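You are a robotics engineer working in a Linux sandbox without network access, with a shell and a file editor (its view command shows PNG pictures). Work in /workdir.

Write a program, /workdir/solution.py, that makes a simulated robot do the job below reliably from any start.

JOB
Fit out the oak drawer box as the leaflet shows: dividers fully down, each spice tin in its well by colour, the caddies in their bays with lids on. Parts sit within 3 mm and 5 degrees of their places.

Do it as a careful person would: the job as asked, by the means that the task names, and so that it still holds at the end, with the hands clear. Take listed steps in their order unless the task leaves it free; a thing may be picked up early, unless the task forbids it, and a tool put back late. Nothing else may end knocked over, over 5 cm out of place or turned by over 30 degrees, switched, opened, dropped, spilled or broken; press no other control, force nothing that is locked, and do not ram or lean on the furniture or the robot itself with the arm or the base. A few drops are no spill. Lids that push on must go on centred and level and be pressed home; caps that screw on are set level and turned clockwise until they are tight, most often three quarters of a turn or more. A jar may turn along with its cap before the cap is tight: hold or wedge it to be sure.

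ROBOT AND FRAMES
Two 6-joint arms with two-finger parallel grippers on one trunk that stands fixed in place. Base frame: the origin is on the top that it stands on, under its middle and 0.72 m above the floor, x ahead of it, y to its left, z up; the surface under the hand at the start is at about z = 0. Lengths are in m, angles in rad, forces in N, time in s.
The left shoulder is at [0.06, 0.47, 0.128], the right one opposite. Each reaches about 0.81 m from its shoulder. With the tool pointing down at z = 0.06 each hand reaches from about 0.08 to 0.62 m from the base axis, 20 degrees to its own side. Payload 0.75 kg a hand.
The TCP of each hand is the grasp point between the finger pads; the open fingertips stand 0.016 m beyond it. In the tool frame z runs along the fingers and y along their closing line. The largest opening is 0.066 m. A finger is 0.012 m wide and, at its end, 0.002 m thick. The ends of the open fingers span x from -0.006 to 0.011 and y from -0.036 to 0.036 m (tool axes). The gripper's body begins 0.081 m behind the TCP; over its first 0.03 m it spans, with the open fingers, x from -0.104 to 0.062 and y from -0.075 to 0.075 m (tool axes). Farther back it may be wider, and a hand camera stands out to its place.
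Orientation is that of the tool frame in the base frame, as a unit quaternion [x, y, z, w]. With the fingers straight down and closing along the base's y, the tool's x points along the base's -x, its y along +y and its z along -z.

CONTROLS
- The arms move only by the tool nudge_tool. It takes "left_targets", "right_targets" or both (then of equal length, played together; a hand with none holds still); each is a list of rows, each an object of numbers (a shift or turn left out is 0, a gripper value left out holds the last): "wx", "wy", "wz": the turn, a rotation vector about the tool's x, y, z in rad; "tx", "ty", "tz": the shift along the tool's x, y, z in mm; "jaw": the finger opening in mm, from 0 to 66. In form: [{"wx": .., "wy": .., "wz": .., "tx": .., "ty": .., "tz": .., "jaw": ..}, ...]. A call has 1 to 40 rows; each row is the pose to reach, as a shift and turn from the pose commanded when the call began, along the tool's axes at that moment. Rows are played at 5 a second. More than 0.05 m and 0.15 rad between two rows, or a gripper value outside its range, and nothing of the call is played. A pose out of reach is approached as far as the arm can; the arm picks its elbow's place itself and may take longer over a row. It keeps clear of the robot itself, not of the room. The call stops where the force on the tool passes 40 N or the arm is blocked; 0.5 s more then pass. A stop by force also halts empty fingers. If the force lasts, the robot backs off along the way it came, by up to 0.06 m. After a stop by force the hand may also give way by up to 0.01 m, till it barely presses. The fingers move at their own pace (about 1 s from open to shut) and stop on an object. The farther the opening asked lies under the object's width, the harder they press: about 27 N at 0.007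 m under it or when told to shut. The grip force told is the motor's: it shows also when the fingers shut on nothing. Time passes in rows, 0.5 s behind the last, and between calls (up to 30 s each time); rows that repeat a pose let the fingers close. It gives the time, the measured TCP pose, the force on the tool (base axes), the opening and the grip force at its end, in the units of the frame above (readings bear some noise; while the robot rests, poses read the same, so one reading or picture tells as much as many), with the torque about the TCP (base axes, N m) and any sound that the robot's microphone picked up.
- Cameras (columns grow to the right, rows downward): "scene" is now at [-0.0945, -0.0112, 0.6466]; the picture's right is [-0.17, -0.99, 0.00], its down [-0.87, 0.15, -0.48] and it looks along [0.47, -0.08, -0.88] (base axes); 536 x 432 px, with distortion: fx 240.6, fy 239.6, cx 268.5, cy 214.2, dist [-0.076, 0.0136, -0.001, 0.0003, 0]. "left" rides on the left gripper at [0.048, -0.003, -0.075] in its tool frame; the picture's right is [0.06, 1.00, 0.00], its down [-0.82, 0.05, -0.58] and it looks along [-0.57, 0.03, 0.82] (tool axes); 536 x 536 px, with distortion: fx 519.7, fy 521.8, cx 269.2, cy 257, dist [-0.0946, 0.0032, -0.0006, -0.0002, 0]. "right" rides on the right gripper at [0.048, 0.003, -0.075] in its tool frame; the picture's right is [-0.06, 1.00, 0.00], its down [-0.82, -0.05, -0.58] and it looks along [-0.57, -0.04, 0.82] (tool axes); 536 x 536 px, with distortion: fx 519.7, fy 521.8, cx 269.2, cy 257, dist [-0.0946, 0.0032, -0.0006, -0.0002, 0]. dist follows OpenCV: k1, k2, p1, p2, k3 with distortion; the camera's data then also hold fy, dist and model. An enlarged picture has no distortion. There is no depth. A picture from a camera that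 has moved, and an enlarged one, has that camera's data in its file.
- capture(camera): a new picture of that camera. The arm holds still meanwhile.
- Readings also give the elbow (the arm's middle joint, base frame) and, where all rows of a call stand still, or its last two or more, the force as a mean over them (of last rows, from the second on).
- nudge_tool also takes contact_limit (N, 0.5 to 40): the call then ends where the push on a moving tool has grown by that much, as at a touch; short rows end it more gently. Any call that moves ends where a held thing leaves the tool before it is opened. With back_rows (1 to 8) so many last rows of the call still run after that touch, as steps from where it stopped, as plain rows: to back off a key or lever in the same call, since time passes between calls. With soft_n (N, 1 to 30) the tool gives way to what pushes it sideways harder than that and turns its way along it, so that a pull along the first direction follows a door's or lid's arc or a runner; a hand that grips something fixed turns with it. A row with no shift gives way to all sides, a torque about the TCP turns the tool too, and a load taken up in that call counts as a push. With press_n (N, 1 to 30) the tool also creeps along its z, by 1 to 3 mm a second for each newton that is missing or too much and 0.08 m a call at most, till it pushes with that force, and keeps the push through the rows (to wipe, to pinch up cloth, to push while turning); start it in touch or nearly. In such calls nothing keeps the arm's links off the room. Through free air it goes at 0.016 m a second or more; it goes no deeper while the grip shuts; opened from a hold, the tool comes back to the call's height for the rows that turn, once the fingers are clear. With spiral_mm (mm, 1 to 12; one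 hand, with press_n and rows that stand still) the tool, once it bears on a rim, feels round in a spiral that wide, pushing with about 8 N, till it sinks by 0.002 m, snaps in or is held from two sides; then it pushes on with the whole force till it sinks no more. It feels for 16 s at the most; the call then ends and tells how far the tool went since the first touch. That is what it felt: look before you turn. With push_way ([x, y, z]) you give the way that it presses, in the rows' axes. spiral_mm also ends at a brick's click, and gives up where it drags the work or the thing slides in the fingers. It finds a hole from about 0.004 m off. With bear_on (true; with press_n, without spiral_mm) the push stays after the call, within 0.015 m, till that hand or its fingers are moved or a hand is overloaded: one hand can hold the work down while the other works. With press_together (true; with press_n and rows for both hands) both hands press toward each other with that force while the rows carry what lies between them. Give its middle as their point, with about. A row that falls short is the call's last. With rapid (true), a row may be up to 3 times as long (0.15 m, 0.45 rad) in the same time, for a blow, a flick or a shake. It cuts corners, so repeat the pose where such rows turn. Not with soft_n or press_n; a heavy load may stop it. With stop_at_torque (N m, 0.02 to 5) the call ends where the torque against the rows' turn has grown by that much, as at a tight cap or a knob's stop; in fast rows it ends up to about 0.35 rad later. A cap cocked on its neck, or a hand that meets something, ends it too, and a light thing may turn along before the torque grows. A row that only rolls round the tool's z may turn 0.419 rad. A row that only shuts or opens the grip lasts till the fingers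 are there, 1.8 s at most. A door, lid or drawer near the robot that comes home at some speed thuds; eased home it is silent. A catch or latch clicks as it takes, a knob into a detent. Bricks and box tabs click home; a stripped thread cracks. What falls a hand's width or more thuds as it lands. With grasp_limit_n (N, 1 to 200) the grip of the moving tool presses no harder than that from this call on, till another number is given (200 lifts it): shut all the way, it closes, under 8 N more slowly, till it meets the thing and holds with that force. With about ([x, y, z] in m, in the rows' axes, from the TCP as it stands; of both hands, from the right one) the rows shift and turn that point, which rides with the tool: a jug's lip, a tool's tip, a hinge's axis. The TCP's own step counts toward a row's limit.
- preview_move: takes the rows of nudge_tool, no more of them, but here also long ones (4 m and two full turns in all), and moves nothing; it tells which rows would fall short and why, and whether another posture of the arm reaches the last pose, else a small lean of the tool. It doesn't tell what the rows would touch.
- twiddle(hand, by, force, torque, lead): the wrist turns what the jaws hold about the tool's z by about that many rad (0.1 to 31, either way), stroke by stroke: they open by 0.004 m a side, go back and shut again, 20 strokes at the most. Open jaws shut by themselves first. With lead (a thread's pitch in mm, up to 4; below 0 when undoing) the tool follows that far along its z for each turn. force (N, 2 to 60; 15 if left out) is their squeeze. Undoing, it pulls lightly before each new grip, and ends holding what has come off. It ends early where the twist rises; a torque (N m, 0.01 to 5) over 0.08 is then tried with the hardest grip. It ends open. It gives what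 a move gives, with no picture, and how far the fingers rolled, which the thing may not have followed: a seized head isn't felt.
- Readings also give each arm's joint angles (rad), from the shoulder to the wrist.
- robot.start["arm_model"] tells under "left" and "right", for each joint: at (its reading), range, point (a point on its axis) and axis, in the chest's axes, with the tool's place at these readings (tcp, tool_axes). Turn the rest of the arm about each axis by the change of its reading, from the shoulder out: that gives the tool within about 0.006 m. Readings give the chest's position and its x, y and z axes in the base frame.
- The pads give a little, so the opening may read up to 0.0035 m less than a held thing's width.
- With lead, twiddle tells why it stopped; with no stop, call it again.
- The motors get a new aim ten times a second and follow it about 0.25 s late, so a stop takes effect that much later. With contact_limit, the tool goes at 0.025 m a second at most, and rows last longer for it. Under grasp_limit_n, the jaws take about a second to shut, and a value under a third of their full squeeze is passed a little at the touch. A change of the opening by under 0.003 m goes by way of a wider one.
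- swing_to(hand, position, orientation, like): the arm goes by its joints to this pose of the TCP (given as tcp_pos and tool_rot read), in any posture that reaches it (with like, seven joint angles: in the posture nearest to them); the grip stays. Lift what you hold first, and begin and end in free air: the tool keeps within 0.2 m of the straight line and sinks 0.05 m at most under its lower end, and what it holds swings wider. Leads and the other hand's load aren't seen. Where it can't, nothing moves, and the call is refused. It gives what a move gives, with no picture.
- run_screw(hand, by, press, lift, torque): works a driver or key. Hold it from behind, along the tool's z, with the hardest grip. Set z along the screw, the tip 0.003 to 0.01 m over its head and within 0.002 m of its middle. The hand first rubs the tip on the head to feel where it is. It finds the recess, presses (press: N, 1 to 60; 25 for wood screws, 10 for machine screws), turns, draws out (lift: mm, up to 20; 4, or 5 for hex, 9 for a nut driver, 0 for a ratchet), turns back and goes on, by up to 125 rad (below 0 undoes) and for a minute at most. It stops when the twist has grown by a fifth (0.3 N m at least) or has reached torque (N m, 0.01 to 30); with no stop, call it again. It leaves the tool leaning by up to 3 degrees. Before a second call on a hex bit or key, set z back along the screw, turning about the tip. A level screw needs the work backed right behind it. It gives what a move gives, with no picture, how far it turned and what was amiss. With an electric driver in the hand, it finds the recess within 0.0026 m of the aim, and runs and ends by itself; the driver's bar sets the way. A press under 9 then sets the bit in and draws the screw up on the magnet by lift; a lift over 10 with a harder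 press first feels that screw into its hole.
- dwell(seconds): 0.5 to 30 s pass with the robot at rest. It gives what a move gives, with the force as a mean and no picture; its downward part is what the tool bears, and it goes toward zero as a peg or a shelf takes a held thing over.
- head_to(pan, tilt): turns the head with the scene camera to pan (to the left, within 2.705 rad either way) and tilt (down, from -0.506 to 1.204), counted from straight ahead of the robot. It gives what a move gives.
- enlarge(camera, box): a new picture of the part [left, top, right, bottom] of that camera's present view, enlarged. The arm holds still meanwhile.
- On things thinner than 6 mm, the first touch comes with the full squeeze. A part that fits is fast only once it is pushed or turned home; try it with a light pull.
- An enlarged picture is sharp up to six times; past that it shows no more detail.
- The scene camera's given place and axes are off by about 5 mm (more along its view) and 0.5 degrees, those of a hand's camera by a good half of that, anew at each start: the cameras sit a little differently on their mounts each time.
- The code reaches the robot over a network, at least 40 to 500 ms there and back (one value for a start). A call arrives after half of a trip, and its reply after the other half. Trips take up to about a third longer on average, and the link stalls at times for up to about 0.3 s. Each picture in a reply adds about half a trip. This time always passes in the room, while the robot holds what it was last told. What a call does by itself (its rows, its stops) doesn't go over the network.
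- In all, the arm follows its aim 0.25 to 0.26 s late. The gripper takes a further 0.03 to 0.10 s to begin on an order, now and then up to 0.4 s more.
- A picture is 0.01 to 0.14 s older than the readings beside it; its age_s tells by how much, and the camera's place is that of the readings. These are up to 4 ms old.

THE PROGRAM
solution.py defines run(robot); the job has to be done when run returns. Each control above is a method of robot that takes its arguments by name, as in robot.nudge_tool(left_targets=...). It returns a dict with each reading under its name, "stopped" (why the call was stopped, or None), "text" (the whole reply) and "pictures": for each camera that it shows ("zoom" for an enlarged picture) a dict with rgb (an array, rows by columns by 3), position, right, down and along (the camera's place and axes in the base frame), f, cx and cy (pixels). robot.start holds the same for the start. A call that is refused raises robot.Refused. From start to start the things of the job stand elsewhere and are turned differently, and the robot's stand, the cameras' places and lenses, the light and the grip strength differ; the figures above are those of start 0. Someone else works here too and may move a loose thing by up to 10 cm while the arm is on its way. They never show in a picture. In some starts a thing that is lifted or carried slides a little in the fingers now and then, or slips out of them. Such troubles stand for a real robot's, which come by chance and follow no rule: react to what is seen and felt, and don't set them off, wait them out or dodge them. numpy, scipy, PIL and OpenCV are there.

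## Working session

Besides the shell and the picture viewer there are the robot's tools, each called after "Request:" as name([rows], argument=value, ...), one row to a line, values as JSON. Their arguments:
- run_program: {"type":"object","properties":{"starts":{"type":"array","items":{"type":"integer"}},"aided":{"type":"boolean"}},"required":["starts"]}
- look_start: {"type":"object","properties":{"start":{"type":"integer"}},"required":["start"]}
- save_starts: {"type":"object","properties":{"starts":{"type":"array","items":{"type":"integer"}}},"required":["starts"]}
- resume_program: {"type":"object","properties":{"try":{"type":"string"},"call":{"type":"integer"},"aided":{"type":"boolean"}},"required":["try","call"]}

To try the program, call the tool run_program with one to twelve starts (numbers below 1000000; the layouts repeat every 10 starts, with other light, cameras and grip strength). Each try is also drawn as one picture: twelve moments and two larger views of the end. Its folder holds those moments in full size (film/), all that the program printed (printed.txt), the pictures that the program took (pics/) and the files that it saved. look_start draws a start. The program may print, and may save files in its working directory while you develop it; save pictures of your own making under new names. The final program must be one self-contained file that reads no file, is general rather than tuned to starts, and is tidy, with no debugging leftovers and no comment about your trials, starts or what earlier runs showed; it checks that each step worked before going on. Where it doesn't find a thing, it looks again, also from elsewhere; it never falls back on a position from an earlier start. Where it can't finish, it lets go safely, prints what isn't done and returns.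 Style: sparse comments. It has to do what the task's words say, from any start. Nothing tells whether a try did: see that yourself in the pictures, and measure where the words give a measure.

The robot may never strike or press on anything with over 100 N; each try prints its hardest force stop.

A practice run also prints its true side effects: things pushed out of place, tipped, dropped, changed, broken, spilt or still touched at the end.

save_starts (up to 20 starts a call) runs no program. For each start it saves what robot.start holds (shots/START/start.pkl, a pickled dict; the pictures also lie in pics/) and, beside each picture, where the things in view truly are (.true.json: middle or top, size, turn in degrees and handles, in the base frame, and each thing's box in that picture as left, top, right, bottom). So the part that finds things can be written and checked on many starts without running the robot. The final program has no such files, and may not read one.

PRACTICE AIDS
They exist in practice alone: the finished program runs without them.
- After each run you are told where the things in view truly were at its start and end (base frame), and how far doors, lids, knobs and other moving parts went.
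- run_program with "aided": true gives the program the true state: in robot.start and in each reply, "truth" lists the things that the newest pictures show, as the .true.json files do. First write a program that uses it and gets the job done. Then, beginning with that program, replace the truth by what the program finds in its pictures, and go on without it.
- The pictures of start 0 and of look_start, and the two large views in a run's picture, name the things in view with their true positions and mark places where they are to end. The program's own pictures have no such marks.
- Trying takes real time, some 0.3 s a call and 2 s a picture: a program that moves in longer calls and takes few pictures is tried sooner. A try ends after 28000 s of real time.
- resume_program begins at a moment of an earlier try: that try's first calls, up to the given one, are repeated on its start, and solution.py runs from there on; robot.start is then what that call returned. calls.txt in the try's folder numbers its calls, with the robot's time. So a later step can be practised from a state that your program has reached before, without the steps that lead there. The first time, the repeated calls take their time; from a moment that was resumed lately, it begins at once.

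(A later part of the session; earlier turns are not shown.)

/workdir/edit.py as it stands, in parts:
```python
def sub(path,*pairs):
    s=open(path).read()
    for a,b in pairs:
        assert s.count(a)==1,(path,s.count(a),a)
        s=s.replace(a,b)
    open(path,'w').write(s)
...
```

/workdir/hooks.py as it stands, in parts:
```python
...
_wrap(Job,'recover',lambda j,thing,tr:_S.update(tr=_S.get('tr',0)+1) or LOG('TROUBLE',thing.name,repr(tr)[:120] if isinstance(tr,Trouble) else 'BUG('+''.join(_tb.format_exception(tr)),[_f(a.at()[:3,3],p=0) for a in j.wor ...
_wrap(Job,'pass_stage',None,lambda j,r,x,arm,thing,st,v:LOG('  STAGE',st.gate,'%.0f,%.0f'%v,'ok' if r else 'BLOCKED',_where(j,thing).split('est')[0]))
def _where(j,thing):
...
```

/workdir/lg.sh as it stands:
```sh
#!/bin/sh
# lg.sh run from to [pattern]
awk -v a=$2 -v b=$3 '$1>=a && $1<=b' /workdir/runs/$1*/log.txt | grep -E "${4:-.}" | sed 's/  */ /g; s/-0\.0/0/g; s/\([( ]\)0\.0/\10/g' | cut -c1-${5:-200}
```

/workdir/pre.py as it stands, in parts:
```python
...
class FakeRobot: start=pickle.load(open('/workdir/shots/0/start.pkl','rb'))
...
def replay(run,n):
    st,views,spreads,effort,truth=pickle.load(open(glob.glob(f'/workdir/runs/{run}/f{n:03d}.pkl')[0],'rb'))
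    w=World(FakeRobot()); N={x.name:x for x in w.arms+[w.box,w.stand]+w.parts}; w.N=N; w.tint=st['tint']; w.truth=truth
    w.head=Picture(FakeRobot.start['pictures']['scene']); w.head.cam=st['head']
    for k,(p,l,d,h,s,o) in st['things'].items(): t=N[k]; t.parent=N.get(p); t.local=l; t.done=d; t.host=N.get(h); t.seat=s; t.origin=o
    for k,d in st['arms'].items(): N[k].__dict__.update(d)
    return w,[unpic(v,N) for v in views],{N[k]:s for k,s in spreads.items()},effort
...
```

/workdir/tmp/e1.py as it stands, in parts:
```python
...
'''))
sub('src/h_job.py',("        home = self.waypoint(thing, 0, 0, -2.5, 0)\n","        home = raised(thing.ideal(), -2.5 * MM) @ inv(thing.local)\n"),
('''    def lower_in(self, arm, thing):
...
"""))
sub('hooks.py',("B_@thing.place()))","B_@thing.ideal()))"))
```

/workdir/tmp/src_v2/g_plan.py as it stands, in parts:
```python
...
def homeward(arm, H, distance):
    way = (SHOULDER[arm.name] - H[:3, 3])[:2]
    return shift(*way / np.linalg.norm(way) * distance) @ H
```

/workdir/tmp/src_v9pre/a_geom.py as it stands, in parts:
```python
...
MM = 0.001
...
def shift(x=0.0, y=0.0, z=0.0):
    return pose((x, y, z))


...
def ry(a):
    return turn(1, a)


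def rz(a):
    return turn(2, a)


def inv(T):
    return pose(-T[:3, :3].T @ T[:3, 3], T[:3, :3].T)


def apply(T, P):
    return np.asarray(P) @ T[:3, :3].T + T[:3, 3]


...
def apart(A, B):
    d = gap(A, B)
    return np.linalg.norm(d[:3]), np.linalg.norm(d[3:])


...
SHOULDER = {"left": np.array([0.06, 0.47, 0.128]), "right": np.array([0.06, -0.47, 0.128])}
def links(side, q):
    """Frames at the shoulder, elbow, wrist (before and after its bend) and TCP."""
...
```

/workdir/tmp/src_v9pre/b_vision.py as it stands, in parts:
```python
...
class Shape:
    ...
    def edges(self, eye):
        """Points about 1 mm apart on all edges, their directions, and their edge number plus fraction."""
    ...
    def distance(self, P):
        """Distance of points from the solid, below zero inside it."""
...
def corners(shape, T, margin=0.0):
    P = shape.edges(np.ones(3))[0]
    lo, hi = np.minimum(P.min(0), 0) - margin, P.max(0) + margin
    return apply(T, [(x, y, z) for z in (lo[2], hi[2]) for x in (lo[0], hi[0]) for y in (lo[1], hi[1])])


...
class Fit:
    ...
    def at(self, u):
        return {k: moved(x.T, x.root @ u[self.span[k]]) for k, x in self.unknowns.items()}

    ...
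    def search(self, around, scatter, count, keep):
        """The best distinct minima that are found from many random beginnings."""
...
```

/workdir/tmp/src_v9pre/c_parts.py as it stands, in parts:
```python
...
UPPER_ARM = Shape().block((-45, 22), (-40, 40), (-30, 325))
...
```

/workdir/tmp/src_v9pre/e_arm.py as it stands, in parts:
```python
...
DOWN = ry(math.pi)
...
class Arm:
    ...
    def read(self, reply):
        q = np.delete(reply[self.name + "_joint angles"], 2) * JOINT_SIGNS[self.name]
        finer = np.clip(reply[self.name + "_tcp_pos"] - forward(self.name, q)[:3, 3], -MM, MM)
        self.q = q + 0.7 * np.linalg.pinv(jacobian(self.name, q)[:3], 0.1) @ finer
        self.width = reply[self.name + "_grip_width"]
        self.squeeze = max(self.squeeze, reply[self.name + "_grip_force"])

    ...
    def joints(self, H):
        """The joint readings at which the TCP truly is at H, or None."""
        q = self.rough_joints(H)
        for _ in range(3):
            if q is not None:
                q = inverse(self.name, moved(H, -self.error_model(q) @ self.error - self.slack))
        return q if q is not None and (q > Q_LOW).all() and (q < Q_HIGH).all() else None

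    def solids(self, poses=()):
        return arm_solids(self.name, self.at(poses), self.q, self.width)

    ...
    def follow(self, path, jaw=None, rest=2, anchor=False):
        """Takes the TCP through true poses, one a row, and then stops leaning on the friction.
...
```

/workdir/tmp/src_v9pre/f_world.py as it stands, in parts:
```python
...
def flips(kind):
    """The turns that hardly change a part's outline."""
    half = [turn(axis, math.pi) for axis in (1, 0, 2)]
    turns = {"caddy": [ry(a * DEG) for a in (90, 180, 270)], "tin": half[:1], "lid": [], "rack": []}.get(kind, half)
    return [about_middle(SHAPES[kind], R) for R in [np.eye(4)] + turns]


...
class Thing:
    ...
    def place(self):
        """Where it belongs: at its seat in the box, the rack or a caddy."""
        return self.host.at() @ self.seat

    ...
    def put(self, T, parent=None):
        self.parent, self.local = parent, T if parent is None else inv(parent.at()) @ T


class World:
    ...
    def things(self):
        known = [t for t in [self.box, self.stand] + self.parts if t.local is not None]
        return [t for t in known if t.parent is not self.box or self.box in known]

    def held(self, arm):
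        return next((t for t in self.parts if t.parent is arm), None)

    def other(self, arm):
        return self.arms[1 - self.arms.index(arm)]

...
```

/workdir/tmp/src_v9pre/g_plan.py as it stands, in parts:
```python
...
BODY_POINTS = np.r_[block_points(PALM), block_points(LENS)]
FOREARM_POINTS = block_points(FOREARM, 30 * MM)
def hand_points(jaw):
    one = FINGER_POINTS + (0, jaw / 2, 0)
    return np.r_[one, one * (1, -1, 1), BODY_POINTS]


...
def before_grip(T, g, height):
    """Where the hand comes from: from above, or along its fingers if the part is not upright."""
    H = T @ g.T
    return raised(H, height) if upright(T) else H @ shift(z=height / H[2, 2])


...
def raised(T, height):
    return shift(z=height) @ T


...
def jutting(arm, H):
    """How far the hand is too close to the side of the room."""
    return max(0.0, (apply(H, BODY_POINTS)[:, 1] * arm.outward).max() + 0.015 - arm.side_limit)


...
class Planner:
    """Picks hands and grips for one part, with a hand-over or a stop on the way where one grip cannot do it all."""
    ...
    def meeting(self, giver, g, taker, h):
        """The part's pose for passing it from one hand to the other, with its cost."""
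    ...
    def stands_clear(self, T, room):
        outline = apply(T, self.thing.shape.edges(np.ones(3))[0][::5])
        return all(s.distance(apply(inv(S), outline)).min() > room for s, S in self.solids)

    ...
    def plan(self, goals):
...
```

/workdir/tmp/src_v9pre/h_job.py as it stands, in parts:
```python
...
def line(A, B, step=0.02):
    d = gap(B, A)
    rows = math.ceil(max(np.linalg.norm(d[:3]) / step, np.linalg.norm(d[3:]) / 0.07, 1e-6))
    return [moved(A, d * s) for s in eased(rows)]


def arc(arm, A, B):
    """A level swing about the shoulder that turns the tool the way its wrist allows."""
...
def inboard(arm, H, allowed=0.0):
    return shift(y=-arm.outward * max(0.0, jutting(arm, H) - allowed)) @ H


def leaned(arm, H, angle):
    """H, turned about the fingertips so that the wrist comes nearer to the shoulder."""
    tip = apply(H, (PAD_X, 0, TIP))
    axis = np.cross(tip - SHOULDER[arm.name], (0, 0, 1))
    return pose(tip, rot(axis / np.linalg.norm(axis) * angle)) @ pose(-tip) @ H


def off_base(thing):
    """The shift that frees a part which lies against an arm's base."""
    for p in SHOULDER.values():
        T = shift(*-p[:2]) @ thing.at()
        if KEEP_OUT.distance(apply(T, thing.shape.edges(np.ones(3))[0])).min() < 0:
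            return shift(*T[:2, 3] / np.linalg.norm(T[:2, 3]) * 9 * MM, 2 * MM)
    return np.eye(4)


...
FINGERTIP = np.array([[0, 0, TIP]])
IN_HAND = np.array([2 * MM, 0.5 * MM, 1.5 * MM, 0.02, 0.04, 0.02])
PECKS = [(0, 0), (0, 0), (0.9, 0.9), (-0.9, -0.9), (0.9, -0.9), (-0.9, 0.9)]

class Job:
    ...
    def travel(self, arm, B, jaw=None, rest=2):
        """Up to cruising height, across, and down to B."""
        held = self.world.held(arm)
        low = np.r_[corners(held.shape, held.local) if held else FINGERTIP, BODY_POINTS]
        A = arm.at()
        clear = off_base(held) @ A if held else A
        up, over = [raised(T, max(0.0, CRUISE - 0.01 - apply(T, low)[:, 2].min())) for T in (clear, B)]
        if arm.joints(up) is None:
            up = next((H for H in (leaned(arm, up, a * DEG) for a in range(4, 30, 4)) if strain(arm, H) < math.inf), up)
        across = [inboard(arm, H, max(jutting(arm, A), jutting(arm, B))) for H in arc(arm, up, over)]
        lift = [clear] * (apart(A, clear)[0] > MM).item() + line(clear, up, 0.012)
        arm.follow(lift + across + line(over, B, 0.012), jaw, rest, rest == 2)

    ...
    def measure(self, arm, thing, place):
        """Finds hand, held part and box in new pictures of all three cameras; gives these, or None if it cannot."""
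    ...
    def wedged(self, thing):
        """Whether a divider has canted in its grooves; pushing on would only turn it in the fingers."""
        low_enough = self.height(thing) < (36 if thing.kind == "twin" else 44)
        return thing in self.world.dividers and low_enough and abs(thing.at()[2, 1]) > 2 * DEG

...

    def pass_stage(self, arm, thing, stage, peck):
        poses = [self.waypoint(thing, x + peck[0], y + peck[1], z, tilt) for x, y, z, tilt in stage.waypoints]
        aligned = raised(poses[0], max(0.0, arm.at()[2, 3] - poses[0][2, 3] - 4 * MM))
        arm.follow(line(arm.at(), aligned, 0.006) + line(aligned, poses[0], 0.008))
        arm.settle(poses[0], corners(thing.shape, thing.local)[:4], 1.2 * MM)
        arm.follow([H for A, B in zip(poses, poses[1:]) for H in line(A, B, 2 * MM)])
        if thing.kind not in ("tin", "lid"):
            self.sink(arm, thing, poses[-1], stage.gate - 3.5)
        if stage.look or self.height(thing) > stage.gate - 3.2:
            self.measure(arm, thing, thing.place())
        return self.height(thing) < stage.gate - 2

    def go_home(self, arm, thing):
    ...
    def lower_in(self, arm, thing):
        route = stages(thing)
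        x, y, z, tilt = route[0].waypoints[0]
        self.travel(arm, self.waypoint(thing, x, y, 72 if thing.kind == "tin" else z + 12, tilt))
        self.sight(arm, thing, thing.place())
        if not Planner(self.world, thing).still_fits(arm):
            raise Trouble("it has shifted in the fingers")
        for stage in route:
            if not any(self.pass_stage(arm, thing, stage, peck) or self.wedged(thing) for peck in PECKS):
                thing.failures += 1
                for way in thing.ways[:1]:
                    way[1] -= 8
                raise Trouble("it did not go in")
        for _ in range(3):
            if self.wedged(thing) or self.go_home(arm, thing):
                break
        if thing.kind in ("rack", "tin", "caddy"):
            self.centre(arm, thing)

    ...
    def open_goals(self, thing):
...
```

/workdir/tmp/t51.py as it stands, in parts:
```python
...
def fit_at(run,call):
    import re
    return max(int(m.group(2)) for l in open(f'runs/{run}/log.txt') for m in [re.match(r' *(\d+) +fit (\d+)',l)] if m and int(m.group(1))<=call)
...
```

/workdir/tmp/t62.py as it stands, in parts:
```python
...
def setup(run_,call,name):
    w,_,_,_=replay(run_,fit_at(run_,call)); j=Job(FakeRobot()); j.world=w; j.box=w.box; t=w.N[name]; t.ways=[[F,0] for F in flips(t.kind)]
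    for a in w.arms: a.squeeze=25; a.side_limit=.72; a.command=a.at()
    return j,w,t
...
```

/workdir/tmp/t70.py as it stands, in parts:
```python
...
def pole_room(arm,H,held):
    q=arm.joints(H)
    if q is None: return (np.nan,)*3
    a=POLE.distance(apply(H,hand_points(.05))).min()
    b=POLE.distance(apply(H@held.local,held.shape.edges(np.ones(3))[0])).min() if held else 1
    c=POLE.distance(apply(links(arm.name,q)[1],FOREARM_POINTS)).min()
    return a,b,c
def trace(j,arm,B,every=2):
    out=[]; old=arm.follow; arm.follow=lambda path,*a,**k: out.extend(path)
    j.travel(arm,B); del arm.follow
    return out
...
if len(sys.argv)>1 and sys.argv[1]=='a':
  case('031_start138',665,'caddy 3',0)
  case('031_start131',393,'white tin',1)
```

```bash
cd /workdir && cat > tmp/t71.py <<'E'
exec(open('/workdir/tmp/t70.py').read())
def prep(run_,call,name,ways,lim=.65):
    w,_,_,_=replay(run_,fit_at(run_,call)); j=Job(FakeRobot()); j.world=w; j.box=w.box; t=w.N[name]
    if ways: t.ways=[[F,0] for F in flips(t.kind)]; t.stops=1
    for a in w.arms: a.squeeze=27; a.side_limit=lim; a.command=a.at()
    return j,w,t
def show(j,arm,B,t):
    for i,H in enumerate(trace(j,arm,B)):
        r=np.array(pole_room(arm,H,t))*1e3
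        if not r.min()>45: print(i+1,np.rint(H[:3,3]*1e3),np.rint(r))
j2,w2,t2=prep('031_start138',681,'caddy 3',0); B=w2.arms[0].at(); loc=t2.local
j,w,t=prep('031_start138',665,'caddy 3',0); arm=w.arms[0]; print(t.at()[:3,3]); arm.q=arm.joints(t.at()@inv(loc)); t.parent,t.local=arm,loc
show(j,arm,B,t)
j,w,t=prep('031_start131',393,'white tin',1); print(t.at())
P=Planner(w,t).plan(j.open_goals(t)); arm,g=P.first; print(gs(P.first),P.cost)
arm.q=arm.joints(t.at()@g.T); t.parent,t.local,t.grasp=arm,inv(g.T),g
show(j,arm,raised(P.goal[0].at()@P.goal[1]@g.T,.072),t)
E
export OMP_NUM_THREADS=1; python tmp/t71.py
```

```text
[ 0.09  0.3  -0.  ]
21 [ 32. 133. 152.] [36. 83. 84.]
22 [ 32. 114. 152.] [21. 65. 82.]
23 [ 32.  93. 152.] [15. 46. 80.]
24 [ 34.  73. 152.] [ 9. 23. 80.]
25 [ 36.  52. 152.] [ 8. -0. 81.]
26 [ 40.  32. 152.] [  4. -23.  83.]
27 [ 46.  12. 152.] [  5. -21.  84.]
28 [ 52.  -7. 152.] [  7. -23.  86.]
29 [ 58. -25. 152.] [10. -6. 87.]
30 [ 66. -42. 152.] [14. 16. 89.]
31 [ 74. -57. 152.] [21. 37. 90.]
32 [ 82. -72. 152.] [27. 55. 91.]
33 [ 90. -85. 153.] [31. 71. 91.]
34 [ 98. -96. 153.] [40. 85. 92.]
[[ 0.    0.5  -0.86  0.09]
 [ 0.    0.86  0.5   0.1 ]
 [ 1.   -0.    0.    0.02]
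 [ 0.    0.    0.    1.  ]]
L(-3,0,49|-55) 6.214764107678945
15 [ 25. 138. 127.] [ 42.  96. 107.]
16 [ 22. 136. 128.] [39. 94. 99.]
17 [ 18. 134. 129.] [36. 91. 91.]
18 [ 13. 130. 130.] [31. 87. 82.]
19 [  9. 125. 131.] [25. 81. 73.]
20 [  4. 119. 132.] [17. 75. 64.]
21 [ -1. 111. 132.] [ 9. 67. 54.]
22 [ -5. 101. 133.] [-2. 57. 44.]
23 [ -9.  90. 134.] [-13.  46.  33.]
24 [-12.  77. 135.] [-19.  33.  23.]
25 [-14.  62. 136.] [-19.  19.  13.]
26 [-15.  46. 137.] [-21.   3.   4.]
27 [-14.  28. 138.] [-22. -14.  -2.]
28 [-11.  10. 139.] [-23. -21. -10.]
29 [ -6. -10. 140.] [-23. -21. -19.]
30 [  0. -29. 141.] [-21. -21. -12.]
31 [  9. -49. 142.] [-21. -12. -18.]
32 [ 20. -68. 143.] [-22.  10. -15.]
33 [ 32. -87. 144.] [-8. 33. -8.]
34 [  46. -105.  145.] [ 9. 56.  1.]
35 [  62. -122.  146.] [25. 80. 11.]
36 [  79. -138.  147.] [ 33. 103.  18.]
37 [  97. -152.  148.] [ 41. 123.  26.]
38 [ 115. -164.  149.] [ 50. 142.  33.]
39 [ 134. -175.  150.] [ 60. 162.  40.]
```

```bash
cd /workdir && python - <<'E'
from edit import sub
sub('src/h_job.py',
('''def leaned(arm, H, angle):''','''def off_pole(arm, H, points):
    """H, shifted forward until the points pass the head's pole with room to spare."""
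    x, y, _ = apply(H, points).T
    return shift(max(0.0, (0.1 - np.hypot(np.maximum(0.0, y * arm.outward), 0.05) - x).max())) @ H


def leaned(arm, H, angle):'''),
('''        low = np.r_[corners(held.shape, held.local) if held else FINGERTIP, BODY_POINTS]
''','''        low = np.r_[corners(held.shape, held.local) if held else FINGERTIP, BODY_POINTS]
        bulk = np.r_[apply(held.local, outline(held.shape)) if held else low, hand_points(arm.width)]
'''),
('''        across = [inboard(arm, H, max(jutting(arm, A), jutting(arm, B))) for H in arc(arm, up, over)]
''','''        via = [off_pole(arm, inboard(arm, H, max(jutting(arm, A), jutting(arm, B))), bulk) for H in arc(arm, up, over)[:-1]]
        across = [H for P, Q in zip([up] + via, via + [over]) for H in (line(P, Q) if apart(P, Q)[0] > 0.032 else [Q])]
'''),
('apply(T, thing.shape.edges(np.ones(3))[0])','apply(T, outline(thing.shape))'))
E
grep -n "np.ones(3))\[0\]" src/*.py; grep -n "outline" src/*.py | cut -c1-150; grep -n "def corners" -B2 -A12 src/b_vision.py; grep -n "def edges" -A28 src/b_vision.py
```

```text
src/b_vision.py:171:    P = shape.edges(np.ones(3))[0]
src/f_world.py:46:    return shift(z=max(0.0, -apply(T, shape.edges(np.ones(3))[0])[:, 2].min() - MM)) @ T
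src/g_plan.py:360:        outline = apply(T, self.thing.shape.edges(np.ones(3))[0][::5])
src/c_parts.py:42:    outline = [(-4, -121.5), (-4, a), (-1, a), (-1, b), (-4, b), (-4, 121.5), (4, 121.5), (4, -121.5), (-4, -121.5)]
src/c_parts.py:44:        s.path(*[(x, y, z) for x, y in outline])
src/c_parts.py:48:def board(s, outline):
src/c_parts.py:50:        s.path(*[(x, y, z) for y, z in outline + outline[:1]])
src/c_parts.py:51:    for y, z in outline:
src/d_find.py:54:    def outside(self, outlines):
src/d_find.py:56:        for outline in outlines:
src/d_find.py:57:            cv2.fillConvexPoly(free, cv2.convexHull(np.rint((outline[:, :2] - self.low) / CELL).astype(np.int32)), 0.0)
src/d_find.py:168:    outline = picture.project(apply(back @ T, shape.edges(apply(inv(T), picture.cam[:3, 3]))[0]))
src/d_find.py:169:    lo, hi = outline.min(0), outline.max(0)
src/f_world.py:55:    """The turns that hardly change a part's outline."""
src/f_world.py:357:        T, outlines, fitted = thing.local, [], []
src/f_world.py:361:            outlines.append((fit.poses, fit.poses[thing.name] @ inv(F)) if fit else ({}, T))
src/f_world.py:364:                     for poses, B in outlines]
src/f_world.py:366:            fitted.append(outlines[int(np.argmax(votes))][1] @ way[0])
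src/g_plan.py:218:        """The share of the part's outline that the hands hide from the scene camera."""
src/g_plan.py:360:        outline = apply(T, self.thing.shape.edges(np.ones(3))[0][::5])
src/g_plan.py:361:        return all(s.distance(apply(inv(S), outline)).min() > room for s, S in self.solids)
src/h_job.py:58:        if KEEP_OUT.distance(apply(T, outline(thing.shape))).min() < 0:
src/h_job.py:113:        bulk = np.r_[apply(held.local, outline(held.shape)) if held else low, hand_points(arm.width)]
168-
169-
170:def corners(shape, T, margin=0.0):
171-    P = shape.edges(np.ones(3))[0]
172-    lo, hi = np.minimum(P.min(0), 0) - margin, P.max(0) + margin
173-    return apply(T, [(x, y, z) for z in (lo[2], hi[2]) for x in (lo[0], hi[0]) for y in (lo[1], hi[1])])
174-
175-
176-def unhidden(P, solids):
177-    """Which points of the camera's frame lie behind none of the (shape, pose, growth) solids."""
178-    free = np.ones(len(P), bool)
179-    for shape, T, grow in solids:
180-        back = inv(T)
181-        free[free] = ~shape.hides(back[:3, 3], apply(back, P[free]), grow)
182-    return free
104:    def edges(self, eye):
105-        """Points about 1 mm apart on all edges, their directions, and their edge number plus fraction."""
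106-        if self._dense is None:
107-            parts = [self._line(a, b) for a, b in self.lines]
108-            for r, y, z in self.rings:
109-                t = np.arange(0.5, round(2 * math.pi * r / MM)) / round(2 * math.pi * r / MM)
110-                c, s = np.cos(2 * math.pi * t), np.sin(2 * math.pi * t)
111-                parts.append(np.c_[r * c, y + r * s, z + 0 * t, -s, c, 0 * t, t])
112-            self._dense = parts
113-        parts = list(self._dense)
114-        for r, z0, z1 in self.rods:
115-            spread = math.acos(min(1.0, r / max(math.hypot(eye[0], eye[1]), 1e-9)))
116-            for a in math.atan2(eye[1], eye[0]) + np.array([-spread, spread]):
117-                x, y = r * math.cos(a), r * math.sin(a)
118-                parts.append(self._line(np.array([x, y, z0]), np.array([x, y, z1])))
119-        E = np.concatenate(parts)
120-        return E[:, :3], E[:, 3:6], E[:, 6] + np.repeat(np.arange(len(parts)), [len(p) for p in parts])
121-
122-    @staticmethod
123-    def _line(a, b):
124-        length = np.linalg.norm(b - a)
125-        n = max(1, round(length / MM))
126-        t = np.arange(0.5, n) / n
127-        return np.c_[a + t[:, None] * (b - a), np.tile((b - a) / length, (n, 1)), t]
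128-
129-    def hides(self, eye, P, grow=-0.15 * MM):
130-        """Which of the sight lines from eye to the points pass through the solid."""
131-        d = P - eye
132-        d = np.where(np.abs(d) < 1e-9, 1e-9, d)
```

```bash
cd /workdir && grep -n "edge_points" src/*.py; python - <<'E'
from edit import sub
sub('src/b_vision.py',('''def corners(shape, T, margin=0.0):
    P = shape.edges(np.ones(3))[0]
''','''def edge_points(shape, T):
    return apply(T, shape.edges(np.ones(3))[0])


def corners(shape, T, margin=0.0):
    P = edge_points(shape, np.eye(4))
'''))
sub('src/f_world.py',('apply(T, shape.edges(np.ones(3))[0])','edge_points(shape, T)'))
sub('src/g_plan.py',('apply(T, self.thing.shape.edges(np.ones(3))[0][::5])','edge_points(self.thing.shape, T)[::5]'))
sub('src/h_job.py',('apply(T, outline(thing.shape))','edge_points(thing.shape, T)'),('apply(held.local, outline(held.shape))','edge_points(held.shape, held.local)'))
E
cat > tmp/t72.py <<'E'
exec(open('/workdir/tmp/t70.py').read())
import os
if os.environ.get('OLD'): off_pole=lambda a,H,p:H
rng=np.random.default_rng(int(sys.argv[1]))
worst={}
def check(j,arm,B,tag):
    w=j.world; held=w.held(arm); other=w.other(arm)
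    path=trace(j,arm,B); msg=dry(j,arm,B); m={}
    for H in path:
        q=arm.joints(H)
        if q is None: continue
        hp=apply(H,hand_points(arm.width)); fp=apply(links(arm.name,q)[1],FOREARM_POINTS); tp=edge_points(held.shape,H@held.local)[::4] if held else None
        groups={'pole':[w.fixtures[0]],'base':w.fixtures[1:],'other':other.solids(),'upper':[(UPPER_ARM,links(arm.name,q)[0])],
                'things':[(t.shape,t.at()) for t in w.things() if t is not held and np.linalg.norm(t.at()[:3,3]-H[:3,3])<.3 and not(held in w.dividers and t is w.stand) and t.parent not in w.arms]}
        for gn,S in groups.items():
            for pn,P in(('hand',hp),('fore',fp),('held',tp)):
                if P is None or not S or (gn=='upper' and pn=='fore') or (gn=='things' and pn=='fore'): continue
                m[gn,pn]=min(m.get((gn,pn),1),min(s.distance(apply(inv(T),P)).min() for s,T in S))
    bad={k:round(v*1e3) for k,v in m.items() if v<(.015 if k[0]!='things' else .004)}
    if bad or msg: print('   ',tag,arm.name,msg,bad,np.rint(path[0][:3,3]*1e3),np.rint(B[:3,3]*1e3),flush=True)
def parkpose(j,arm):
    p=np.array([0.24,SHOULDER[arm.name][1],0.27]); return shift(*p)@rz(math.atan2(*(j.box.at()[:3,3]-p)[1::-1]))@DOWN@ry(-.35)
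for s in range(20+int(sys.argv[1])%2,30,2):
    j,w=setup(s); print('layout',s,flush=True)
    for a in w.arms: a.q=a.joints(parkpose(j,a)); a.command=a.at(); a.width=.066
    for t in w.parts:
        if t.local is None: continue
        if t not in w.dividers and rng.random()<float(os.environ.get('MOVE',0)):
            T0=t.at()
            for _ in range(30):
                a=rng.uniform(0,6.3); T=shift(*rng.uniform(.04,.1)*np.array([math.cos(a),math.sin(a)]))@T0@rz(rng.normal()*.3)
                if Planner(w,t).stands_clear(T,.01) and .04<T[0,3]<.58 and abs(T[1,3])<.66: t.put(T); break
        try:
          for _ in range(3):
            P=Planner(w,t).plan(j.open_goals(t)); arm,g=P.first
            if t.parent is not arm:
                check(j,arm,before_grip(t.at(),g,.075),t.name+' go'); arm.q=arm.joints(t.at()@g.T); t.origin=t.at(); t.parent,t.local,t.grasp=arm,inv(g.T),g; arm.width=g.width
            if P.meeting is not None:
                check(j,arm,P.meeting@g.T,t.name+' meet'); giver=arm; arm,g=P.last; check(j,arm,homeward(arm,P.meeting@g.T@shift(z=-.05),.12),t.name+' take'); arm.q=arm.joints(P.meeting@g.T); t.parent,t.local,t.grasp=arm,inv(g.T),g; arm.width=g.width
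                giver.q=giver.joints(homeward(giver,giver.at()@shift(z=-.05),.12)); check(j,giver,parkpose(j,giver),t.name+' leave')
            if P.stop is not None: check(j,arm,raised(P.stop,.025)@g.T,t.name+' stop'); arm.q=arm.joints(P.stop@g.T); t.put(P.stop); t.stops+=1
            if P.goal is not None:
                t.host,t.seat=P.goal; check(j,arm,raised(t.place()@g.T,.07),t.name+' in'); t.put(t.place(),w.box); t.done=True
            if t.parent is not arm: arm.width=g.loose; arm.q=arm.joints(raised(arm.at(),.03)) if arm.joints(raised(arm.at(),.03)) is not None else arm.q; check(j,arm,parkpose(j,arm),t.name+' park'); arm.width=.066
            if t.done: break
        except Trouble as e: print('   FAIL',t.name,e,np.rint(t.at()[:3,3]*1e3))
        if not t.done and j.open_goals(t): t.host,t.seat=j.open_goals(t)[0]; t.put(t.place(),w.box); t.done=True
        for a in w.arms: a.q=a.joints(parkpose(j,a))
E
export OMP_NUM_THREADS=1; nproc; (OLD=1 timeout 550 python tmp/t72.py 0 > tmp/o0.txt 2>&1 & OLD=1 timeout 550 python tmp/t72.py 1 > tmp/o1.txt 2>&1; wait); cat tmp/o0.txt tmp/o1.txt
```

```text
1
layout 20
layout 22
layout 24
    yellow tin in right  {('base', 'held'): 12} [ 125. -340.   54.] [ 408. -212.  132.]
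layout 26
    yellow tin in right  {('base', 'held'): 14} [ 199. -518.   60.] [ 188. -214.  132.]
layout 28
layout 21
layout 23
layout 25
    black tin in right  {('base', 'held'): 12} [ 108. -333.   54.] [ 220. -182.  132.]
layout 27
layout 29
    caddy 2 stop right  {('pole', 'hand'): 9} [540. -42.  66.] [  38. -133.   83.]
```

```bash
cd /workdir && export OMP_NUM_THREADS=1; python tmp/t71.py; (MOVE=.7 timeout 520 python tmp/t72.py 2 > tmp/o0.txt 2>&1 & MOVE=.7 timeout 520 python tmp/t72.py 3 > tmp/o1.txt 2>&1; wait); cat tmp/o0.txt tmp/o1.txt
```

```text
[ 0.09  0.3  -0.  ]
21 [ 37. 133. 152.] [38. 84. 88.]
22 [ 46. 114. 152.] [32. 70. 95.]
24 [ 88.  73. 152.] [ 58.  34. 134.]
25 [101.  52. 152.] [ 64.  27. 144.]
26 [103.  32. 152.] [ 65.  26. 143.]
27 [106.  12. 152.] [ 64.  26. 141.]
28 [112.  -7. 152.] [ 65.  26. 140.]
29 [112. -25. 152.] [ 63.  30. 135.]
30 [112. -42. 152.] [ 61.  43. 129.]
[[ 0.    0.5  -0.86  0.09]
 [ 0.    0.86  0.5   0.1 ]
 [ 1.   -0.    0.    0.02]
 [ 0.    0.    0.    1.  ]]
L(-3,0,49|-55) 6.214764107678945
23 [146. 111. 132.] [ 38. 145.  85.]
24 [149. 101. 133.] [ 30. 142.  88.]
25 [147.  90. 134.] [ 26. 134.  90.]
26 [146.  77. 135.] [ 27. 126.  93.]
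27 [148.  62. 136.] [ 26. 120. 100.]
28 [144.  46. 137.] [ 26. 108. 100.]
29 [135.  28. 138.] [32. 94. 96.]
30 [126.  10. 139.] [45. 81. 90.]
31 [118. -10. 140.] [39. 72. 83.]
32 [113. -29. 141.] [26. 72. 78.]
33 [116. -49. 142.] [28. 82. 79.]
34 [117. -68. 143.] [35. 90. 78.]
35 [119. -87. 144.] [39. 97. 75.]
36 [ 121. -105.  145.] [ 42. 106.  71.]
41 [ 139. -175.  150.] [ 64. 165.  44.]
layout 20
layout 22
layout 24
layout 26
    yellow tin in right  {('base', 'held'): 14} [ 199. -518.   60.] [ 188. -214.  132.]
layout 28
layout 21
layout 23
    yellow tin in right  {('base', 'held'): 11} [ 188. -403.   60.] [ 262. -123.  132.]
layout 25
layout 27
layout 29
```

```bash
cd /workdir && export OMP_NUM_THREADS=1; cat tmp/bias.py; python tmp/bias.py 031; ./lg.sh 031_start209 0 120 "STAGE|TROUBLE|PLAN|CHECK|PRESS" 160 | head -40; cat runs/030_start209/printed.txt
```

```text
import re,glob,sys,numpy as np,collections
D=collections.defaultdict(list)
for f in sorted(sum([glob.glob(f'runs/{r}_*/log.txt') for r in sys.argv[1:]],[])):
    lay=int(f.split('start')[1].split('/')[0])%10; last=None; dy=.5*(int(f[5:8])<=30)
    for l in open(f):
        m=re.search(r'off\((.*?)\)\((.*?)\) est-true\((.*?)\)',l)
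        if m: v=np.array(' '.join(m.groups()).split(),float); v[7]-=dy
        if 'MEAS' in l: last=v if m else None
        c=re.search(r'CHECK (.*) True',l)
        if c and m and last is not None:
            k=[x for x in('divider','rack','tin','caddy','lid') if x in c.group(1)][0]
            D[k,lay if lay in(4,5,8) else 0].append(np.r_[last[:2],last[6:8],v[:2],v[6:8]]); last=None
for k,v in sorted(D.items()):
    v=np.array(v); f=lambda a:'%5.1f %5.1f ±%.1f %.1f'%(*v[:,a:a+2].mean(0),*v[:,a:a+2].std(0))
    print('%-16s'%str(k),'%3d'%len(v),'meas off',f(0),' e-t',f(2),'| check off',f(4),' e-t',f(6))
('caddy', 0)      18 meas off   0.2  -0.1 ±0.6 0.5  e-t   0.1   0.2 ±0.6 0.6 | check off   0.1  -0.1 ±0.8 0.4  e-t  -0.0   0.3 ±0.6 0.6
('caddy', 4)       3 meas off   0.8   0.3 ±0.4 0.6  e-t  -0.7   0.3 ±0.2 1.2 | check off   1.0  -0.2 ±0.4 0.3  e-t  -0.5   0.1 ±0.2 0.4
('caddy', 5)       3 meas off  -0.5   0.0 ±0.3 0.1  e-t   0.5   0.3 ±0.2 0.4 | check off  -0.4   0.1 ±0.4 0.3  e-t   0.6   0.1 ±0.2 0.2
('caddy', 8)       3 meas off   0.5  -0.5 ±0.3 0.3  e-t  -0.1   0.4 ±0.4 0.2 | check off   0.4  -0.6 ±0.3 0.4  e-t  -0.1   0.3 ±0.1 0.7
('divider', 0)    28 meas off   0.1   0.2 ±0.4 0.6  e-t  -0.0   0.1 ±0.6 0.8 | check off   0.1   0.1 ±0.3 0.4  e-t  -0.0   0.1 ±0.4 0.7
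('divider', 4)     4 meas off   0.5  -0.0 ±0.4 0.2  e-t   0.4   0.2 ±0.5 0.3 | check off  -0.1   0.3 ±0.5 0.3  e-t  -0.1   0.3 ±0.1 0.6
('divider', 5)     4 meas off  -0.4   0.3 ±0.4 0.5  e-t   0.8   0.3 ±0.4 0.7 | check off   0.1   0.4 ±0.3 0.6  e-t   0.6   0.5 ±0.3 0.7
('divider', 8)     4 meas off  -0.4   0.5 ±0.2 0.2  e-t  -0.3   0.1 ±0.5 0.4 | check off  -0.0   0.5 ±0.5 0.2  e-t  -0.4   0.3 ±0.5 0.2
('lid', 0)        12 meas off  -0.1  -0.2 ±1.0 0.6  e-t   0.2   0.3 ±0.5 1.0 | check off  -0.9   0.4 ±0.8 0.6  e-t  -0.1   0.4 ±0.5 0.6
('lid', 4)         2 meas off   1.2  -0.2 ±0.3 0.6  e-t  -0.9   1.0 ±0.4 0.7 | check off   1.9  -0.4 ±0.1 0.1  e-t  -0.8   0.3 ±0.2 0.3
('lid', 5)         2 meas off  -1.1  -0.1 ±0.2 0.1  e-t   0.7   0.5 ±0.5 0.3 | check off  -1.1   0.2 ±0.1 0.2  e-t   0.7   0.4 ±0.3 0.4
('lid', 8)         2 meas off   0.0  -1.0 ±0.2 0.2  e-t  -0.2   0.5 ±0.3 0.6 | check off   0.7  -1.8 ±0.6 0.2  e-t  -0.1   0.1 ±0.1 0.1
('rack', 0)        7 meas off  -0.4   0.1 ±0.3 0.6  e-t   0.0   0.3 ±0.5 0.6 | check off  -0.6  -0.0 ±0.6 0.5  e-t   0.0   0.2 ±0.6 0.6
('rack', 4)        1 meas off   0.9   0.7 ±0.0 0.0  e-t   0.1   1.0 ±0.0 0.0 | check off   1.1   0.7 ±0.0 0.0  e-t   0.4   1.0 ±0.0 0.0
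('rack', 5)        1 meas off  -0.1   0.3 ±0.0 0.0  e-t   1.3  -0.3 ±0.0 0.0 | check off  -0.6   0.6 ±0.0 0.0  e-t   0.9   0.1 ±0.0 0.0
('rack', 8)        1 meas off   0.6  -0.1 ±0.0 0.0  e-t   0.0  -0.5 ±0.0 0.0 | check off   0.4  -0.2 ±0.0 0.0  e-t   0.0  -0.5 ±0.0 0.0
('tin', 0)        31 meas off  -0.3  -0.1 ±0.5 0.6  e-t   0.2   0.1 ±0.5 0.6 | check off  -0.6  -0.0 ±0.6 0.7  e-t   0.0  -0.0 ±0.4 0.5
('tin', 4)         5 meas off   0.9   1.1 ±0.5 0.9  e-t  -0.5   1.1 ±0.6 0.7 | check off   1.0   0.7 ±0.4 0.9  e-t  -0.3   0.6 ±0.3 0.1
('tin', 5)         5 meas off  -0.3   0.3 ±0.6 0.5  e-t   0.7   0.4 ±0.3 0.6 | check off  -0.1   0.2 ±0.5 0.4  e-t   0.7   0.4 ±0.3 0.3
('tin', 8)         5 meas off   0.2  -0.1 ±0.3 0.3  e-t  -0.5   0.1 ±0.2 0.3 | check off   0.6  -0.3 ±0.5 0.6  e-t  -0.2  -0.1 ±0.2 0.3
 48 PLAN dark divider L(0,46,15|10) (360 50 105)0 R(0,-28,15|30) cost 5.0 3.8s real 101 robot 72
 85 STAGE 54 0,0 BLOCKED off(-2.2 0.3 48.6)(-2.6 0.6 -1.0) 
 92 STAGE 54 0,0 BLOCKED off(-1.5 3.4 49.5)(2.3 -0.1 0.8) 
 100 STAGE 54 1,1 BLOCKED off(-2.3 0.7 52.7)(-0.6 1.1 -0.7) 
 108 STAGE 54 -1,-1 BLOCKED off(-4.9 -1.5 54.0)(0 0.9 0) 
 114 STAGE 54 1,-1 ok off(0.3 0.4 47.5)(-0.9 0 -0.1) 
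 118 STAGE 0 0,0 ok
dark divider: it did not go in
green tin: it is not where it was
The drawer box is fitted out.
```

```bash
cd /workdir && ./lg.sh 031_start209 66 122 . 250
```

```text
 66 r move 1 err (0.5 0.1 0)(-0.1 0 0.1) q (-0 2 -4 -1 2 -0) F (-0 -1 -1) w29.5
 67 r move 5 err (1.1 -0.6 1.3)(0.2 -0.2 0) q (-2 -3 1 1 -2 -4) F (2 3 0) w29.5
 68 r grip 0 -> 7.0 33N
 69 l grip 30.0 -> 30.0 0N
 72 l move 40 err (0.4 0.7 1.0)(0.3 0 0.1) q (-1 2 -5 4 2 -3) F (1 0 1) w30.0
 73 l grip 66.0 -> 66.0 0N
 76 r MOVE 62 err (-0.8 0.4 0.5)(0.1 0 0) q (2 -2 1 -1 -0 3) F (0 2 0) w7.0
 79 fit 23 right(-0.2 0.1 0.7)(-0.3 0.1 0) left(-1.1 -0.6 -0.4)(0.1 0.1 0) dark (-1.3 1.1 0.5)(-1.3 0.2 -0.7)[132:99 57:91 148:94 q77] box(-0.1 0)(0)[66:98 398:93 531:87 q65] 0.4s
 79 MEAS off(0.1 -2.7 73.1)(-2.1 -1.6 0) est-true(0.3 -0.5 0)
 80 r move 2 err (0.8 1.0 0)(0.1 -0.1 0) q (-1 3 -3 -3 -2 2) F (0 -1 0) w7.0
 81 r move 10 err (-1.2 1.2 4.0)(0.5 -0.1 -0.3) q (5 -7 -4 -1 6 8) F (-3 -2 7) w7.0
 82 r move 1 err (-1.2 1.3 5.4)(0.6 -0.2 -0.1) q (5 -10 -4 0 6 3) F (-4 -2 9) w7.0
 85 fit 24 right(-0.2 -0.1 -0.1)(0 0 0) left(-0.3 0.1 0)(0 0 0) dark (-0.9 0.1 0.4)(-0.4 -1.7 0.7)[182:99 62:97 144:94 q74] box(0 -0.1)(0)[46:100 423:92 539:90 q66] 0.5s
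 85 MEAS off(-2.2 0.3 48.6)(-2.6 0.6 -1.0) est-true(0.1 -0.7 -0.4)
 85 STAGE 54 0,0 BLOCKED off(-2.2 0.3 48.6)(-2.6 0.6 -1.0) 
 86 r move 4 err (0.5 -0.4 -2.3)(-0.3 0.1 0) q (-2 5 1 -0 -2 0) F (0 0 -0) w7.0
 87 r move 1 err (0.4 -1.4 -2.2)(-0.5 0.1 -0.2) q (-1 5 0 1 5 -2) F (0 -0 1) w7.0
 88 r move 1 err (0.3 0 -1.8)(0 0.2 -0.2) q (-1 4 0 1 -2 3) F (1 3 1) w7.0
 89 r move 10 err (0 0.6 1.7)(0.1 -0.2 0.5) q (0 -4 1 -2 -3 -7) F (0 -1 1) w7.0
 92 fit 25 right(-0.2 0.4 0.4)(0 -0.1 -0.2) left(-0.2 0.1 -0.1)(0 0 0) dark (1.7 0 -0.7)(0.1 3.0 -0.7)[181:98 68:96 153:90 q72] box(0 0)(0)[44:95 427:91 537:88 q66] 0.8s
 92 MEAS off(-1.5 3.4 49.5)(2.3 -0.1 0.8) est-true(0.3 -0.3 0.5)
 92 STAGE 54 0,0 BLOCKED off(-1.5 3.4 49.5)(2.3 -0.1 0.8) 
 93 r move 4 err (-1.4 0.7 -2.3)(-0.2 0 0.1) q (4 5 1 -2 -2 4) F (-0 0 0) w7.0
 94 r move 1 err (-1.6 0.6 -1.6)(-0.2 0 0.3) q (4 3 1 -0 -2 0) F (0 0 -0) w7.0
 95 r move 1 err (0.4 0.7 0.2)(0.2 -0.2 0.1) q (0 -0 1 -5 -5 4) F (1 2 0) w7.0
 96 r move 10 err (-2.9 2.2 6.1)(0.5 -0.2 0) q (9 -10 -7 2 11 5) F (-6 -3 11) w7.0
 97 r move 1 err (-2.7 2.4 8.3)(0.9 -0.4 0) q (10 -17 -5 -2 8 7) F (-6 -3 12) w7.0
 100 fit 26 right(0.1 -0.3 -0.4)(0 0 0.2) left(0 0 0)(0 0 0) dark (-0.1 0.1 -0.5)(-0.3 -0.1 0.9)[184:100 65:98 146:93 q73] box(0 0.1)(0)[46:100 419:91 544:87 q65] 0.5s
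 100 MEAS off(-2.3 0.7 52.7)(-0.6 1.1 -0.7) est-true(0.1 -1.0 -0.3)
 100 STAGE 54 1,1 BLOCKED off(-2.3 0.7 52.7)(-0.6 1.1 -0.7) 
 101 r move 3 err (-0.9 -2.0 -2.1)(-0.3 0.1 0.2) q (1 -1 9 -1 -3 -1) F (-1 -2 -1) w7.0
 102 r move 1 err (-0.7 -1.9 -2.5)(-0.3 0.1 0.1) q (1 -0 9 -2 -3 1) F (0 -0 0) w7.0
 103 r move 1 err (-0.6 -1.6 -1.2)(-0.3 0 0) q (1 -1 5 -2 1 1) F (-0 -3 0) w7.0
 104 r move 10 err (-3.6 2.3 7.1)(0.8 0 -0.1) q (9 -14 -6 6 10 4) F (-8 -2 10) w7.0
 105 r move 1 err (-3.5 2.5 9.0)(0.9 -0.2 -0.2) q (11 -17 -7 2 13 9) F (-9 -7 14) w7.0
 108 fit 27 right(0 0 0)(0 0 0) left(0 0.1 0)(0 0 0) dark (0.3 -0.1 -0.5)(0.1 0.6 -0.3)[181:99 68:96 148:92 q73] box(0 0)(0)[53:100 418:91 548:87 q65] 0.6s
 108 MEAS off(-4.9 -1.5 54.0)(0 0.9 0) est-true(0.1 -1.0 0)
 108 STAGE 54 -1,-1 BLOCKED off(-4.9 -1.5 54.0)(0 0.9 0) 
 109 r move 3 err (-0.8 1.0 -1.2)(-0.3 0 0.3) q (3 6 -4 -1 3 -2) F (0 0 0) w7.0
 110 r move 1 err (-0.8 1.1 0.5)(0.1 0 -0.1) q (3 1 -3 -1 2 4) F (1 3 1) w7.0
 111 r move 10 err (-0.8 0.2 1.6)(0 0.1 -0.1) q (2 -3 -3 3 6 -0) F (-2 -2 1) w7.0
 114 fit 28 right(0 0.1 0.2)(0 0 0) left(0 -0.2 0)(0 0 0) dark (0.1 0.2 0.1)(0 0.1 -0.2)[182:100 62:94 143:92 q74] box(0.1 0)(0)[50:98 415:92 538:89 q66] 0.7s
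 114 MEAS off(0.3 0.4 47.5)(-0.9 0 -0.1) est-true(0.4 -0.7 0.5)
 114 STAGE 54 1,-1 ok off(0.3 0.4 47.5)(-0.9 0 -0.1) 
 115 r move 11 err (0.5 -0.4 2.7)(0.1 -0.3 -0.1) q (1 -6 1 -5 5 5) F (-2 -4 7) w7.0
 118 fit 29 right(-0.1 0 -0.6)(0 0 0) left(0 0.1 0)(0 0 0) dark (0.1 -0.2 -0.3)(0.1 -0.3 -0.1)[183:100 60:95 126:98 q75] box(0 -0.1)(0)[0:0 442:92 574:91 q66] 0.6s
 118 MEAS off(0 0.6 0.1)(0 0.1 0) est-true(0.2 -0.9 0.1)
 118 STAGE 0 0,0 ok
 120 r grip 13.0 -> 13.0 0N
 122 r move 39 err (0.4 -0.5 -0.6)(-0.2 0.3 0.1) q (3 5 -2 -5 1 2) F (-0 0 -1) w13.0
```

```bash
cd /workdir && python - <<'E'
import glob,re,collections
D=collections.defaultdict(list)
for f in sorted(glob.glob('runs/0[23]*/log.txt')):
    r=int(f[5:8]); s=int(f.split('start')[1].split('/')[0])
    if r<22: continue
    cur=None; n=0
    for l in open(f):
        m=re.search(r'PLAN (\w+)',l)
        if m: cur=m.group(1); n=0
        if 'STAGE 54' in l and cur in('dark','cross','twin'):
            n+=1
            if ' ok' in l: D[cur,s%10].append(n); n=0
for k in sorted(D): print(k,D[k])
E
```

```text
('cross', 0) [1, 1, 1, 1, 1, 1, 1, 1]
('cross', 1) [1, 1, 1, 1, 2, 1, 1, 1]
('cross', 2) [1, 1, 1, 2, 1, 1]
('cross', 3) [2, 1, 1, 1, 1, 1, 1, 1, 1, 1, 1]
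('cross', 4) [1, 1, 1, 1, 1, 1, 1, 1, 1, 1, 1, 1, 1, 1]
('cross', 5) [1, 1, 1, 1, 1, 1, 1, 1, 1, 1, 1, 1, 1, 1]
('cross', 6) [1, 1, 1, 1, 1, 2]
('cross', 7) [1, 1, 1, 1, 1, 1, 1, 1, 1, 1, 1, 1, 1, 1, 2, 1, 1, 1, 1, 1, 1]
('cross', 8) [2, 1, 1, 1, 1, 1, 1, 2, 1, 1, 1, 2, 1]
('cross', 9) [1, 1, 1, 1, 1, 1, 1, 1]
('dark', 0) [1, 1, 1, 1]
('dark', 1) [1, 1, 1, 1, 1]
('dark', 2) [1, 1, 1]
('dark', 3) [1, 1, 1, 1, 1, 1]
('dark', 4) [1, 1, 1, 1, 1, 1, 1, 1]
('dark', 5) [1, 1, 1, 1, 1, 1, 1]
('dark', 6) [2, 1, 3]
('dark', 7) [1, 1, 1, 1, 1, 1, 1]
('dark', 8) [1, 1, 1, 1, 1, 1, 1]
('dark', 9) [1, 2, 1, 5]
('twin', 0) [1, 1, 1, 1]
('twin', 1) [1, 1, 1, 1, 1, 1, 1, 1, 1, 1, 1, 1, 1]
('twin', 2) [1, 1, 1]
('twin', 3) [1, 1, 1, 1, 1, 1]
('twin', 4) [1, 1, 1, 1, 1, 1, 1]
('twin', 5) [1, 1, 1, 1, 1, 1, 1]
('twin', 6) [1, 1, 1]
('twin', 7) [1, 1, 1, 1, 1, 1, 1]
('twin', 8) [1, 1, 1, 1, 1, 1, 1]
('twin', 9) [1, 1, 1, 1]
```

```bash
cd /workdir && python - <<'E'
from edit import sub
sub('src/h_job.py',
('''    def pass_stage(self, arm, thing, stage, peck):
        poses =''','''    def hover(self, arm, thing, stage, peck):
        """Lines the part up above a stage's gate and gives the hand's poses through it."""
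        poses ='''),
('''1.2 * MM)
        arm.follow([H for A, B in zip(poses''','''1.2 * MM)
        return poses

    def pass_stage(self, arm, thing, stage, attempt):
        poses = self.hover(arm, thing, stage, PECKS[attempt])
        if attempt and self.measure(arm, thing, thing.place()):  # the grip springs back once the load is off
            poses = self.hover(arm, thing, stage, PECKS[attempt])
        arm.follow([H for A, B in zip(poses'''),
('self.pass_stage(arm, thing, stage, peck) or self.wedged(thing) for peck in PECKS','self.pass_stage(arm, thing, stage, i) or self.wedged(thing) for i in range(len(PECKS))'),
('PECKS = [(0, 0), (0, 0), (0.9','PECKS = [(0, 0)] * 3 + [(0.9'))
sub('hooks.py',("'%.0f,%.0f'%v,","'%d'%v,"))
E
tail -32 inject.py; ./build.sh hooks.py inject.py
```

```text
# ======================= development: open the fingers on the way to practise recovery
_I={}
_S['cap']=(3300,30)
def _choose(job):
    w=job.world; rng=_I['rng']=np.random.default_rng(int(w.head.rgb.sum())%100000); _I['w']=w
    _I['todo']=CHOOSE(w,rng); LOG('INJECT plan',[t.name for t in _I['todo']])
_wrap(Job,'fit_out',_choose)
_play=Arm.play
def _inj(arm,poses,jaws):
    t=_I.get('w') and _I['w'].held(arm)
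    if not t or t not in _I['todo'] or len(poses)<16: return _play(arm,poses,jaws)
    _I['todo'].remove(t); rng=_I['rng']
    k=int(rng.integers(8,12)) if rng.random()<EARLY else int(rng.integers(12,len(poses)-2))
    tilt={'tin':.5,'caddy':.55,'lid':.4,'rack':.0}.get(t.kind,.1)*rng.choice([-1,1])*rng.uniform(.6,1.1)
    A=poses[k]; B=raised(A,.012)@(rx(tilt) if t in _I['w'].dividers or rng.random()<.6 else ry(tilt))
    if strain(arm,B)==math.inf: B=A
    P=poses[:k+1]+line(A,B)+[B]*2; _play(arm,P,jaws[:1]*len(P)); _play(arm,[B]*2,[min(OPEN,t.grasp.width+.03)]*2)
    raise Dropped('let go for practice')
Arm.play=_inj
EARLY=.85
_wrap(Job,'complete',lambda j,t:(_ for _ in ()).throw(_Cap('enough')) if t.name==UNTIL else None)
UNTIL='black tin'
def CHOOSE(w,rng): return [w.tins[i] for i in rng.permutation(5)[:2]]+[w.caddies[rng.integers(3)],w.lids[rng.integers(3)]]+[w.rack]*int(rng.random()<.3)
def CHOOSE(w,rng): return [w.dividers[i] for i in sorted(rng.permutation(4)[:3])]
def CHOOSE(w,rng): return [w.dividers[0],w.dividers[1+rng.integers(3)]]+[w.rack]*int(rng.random()<.4)
UNTIL=None
def CHOOSE(w,rng): return [w.tins[i] for i in rng.permutation(5)[:2]]+[w.caddies[i] for i in rng.permutation(3)[:1]]+[w.lids[rng.integers(3)]]
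EARLY=.6
_S['cap']=(5000,30)
2632 solution.py
```

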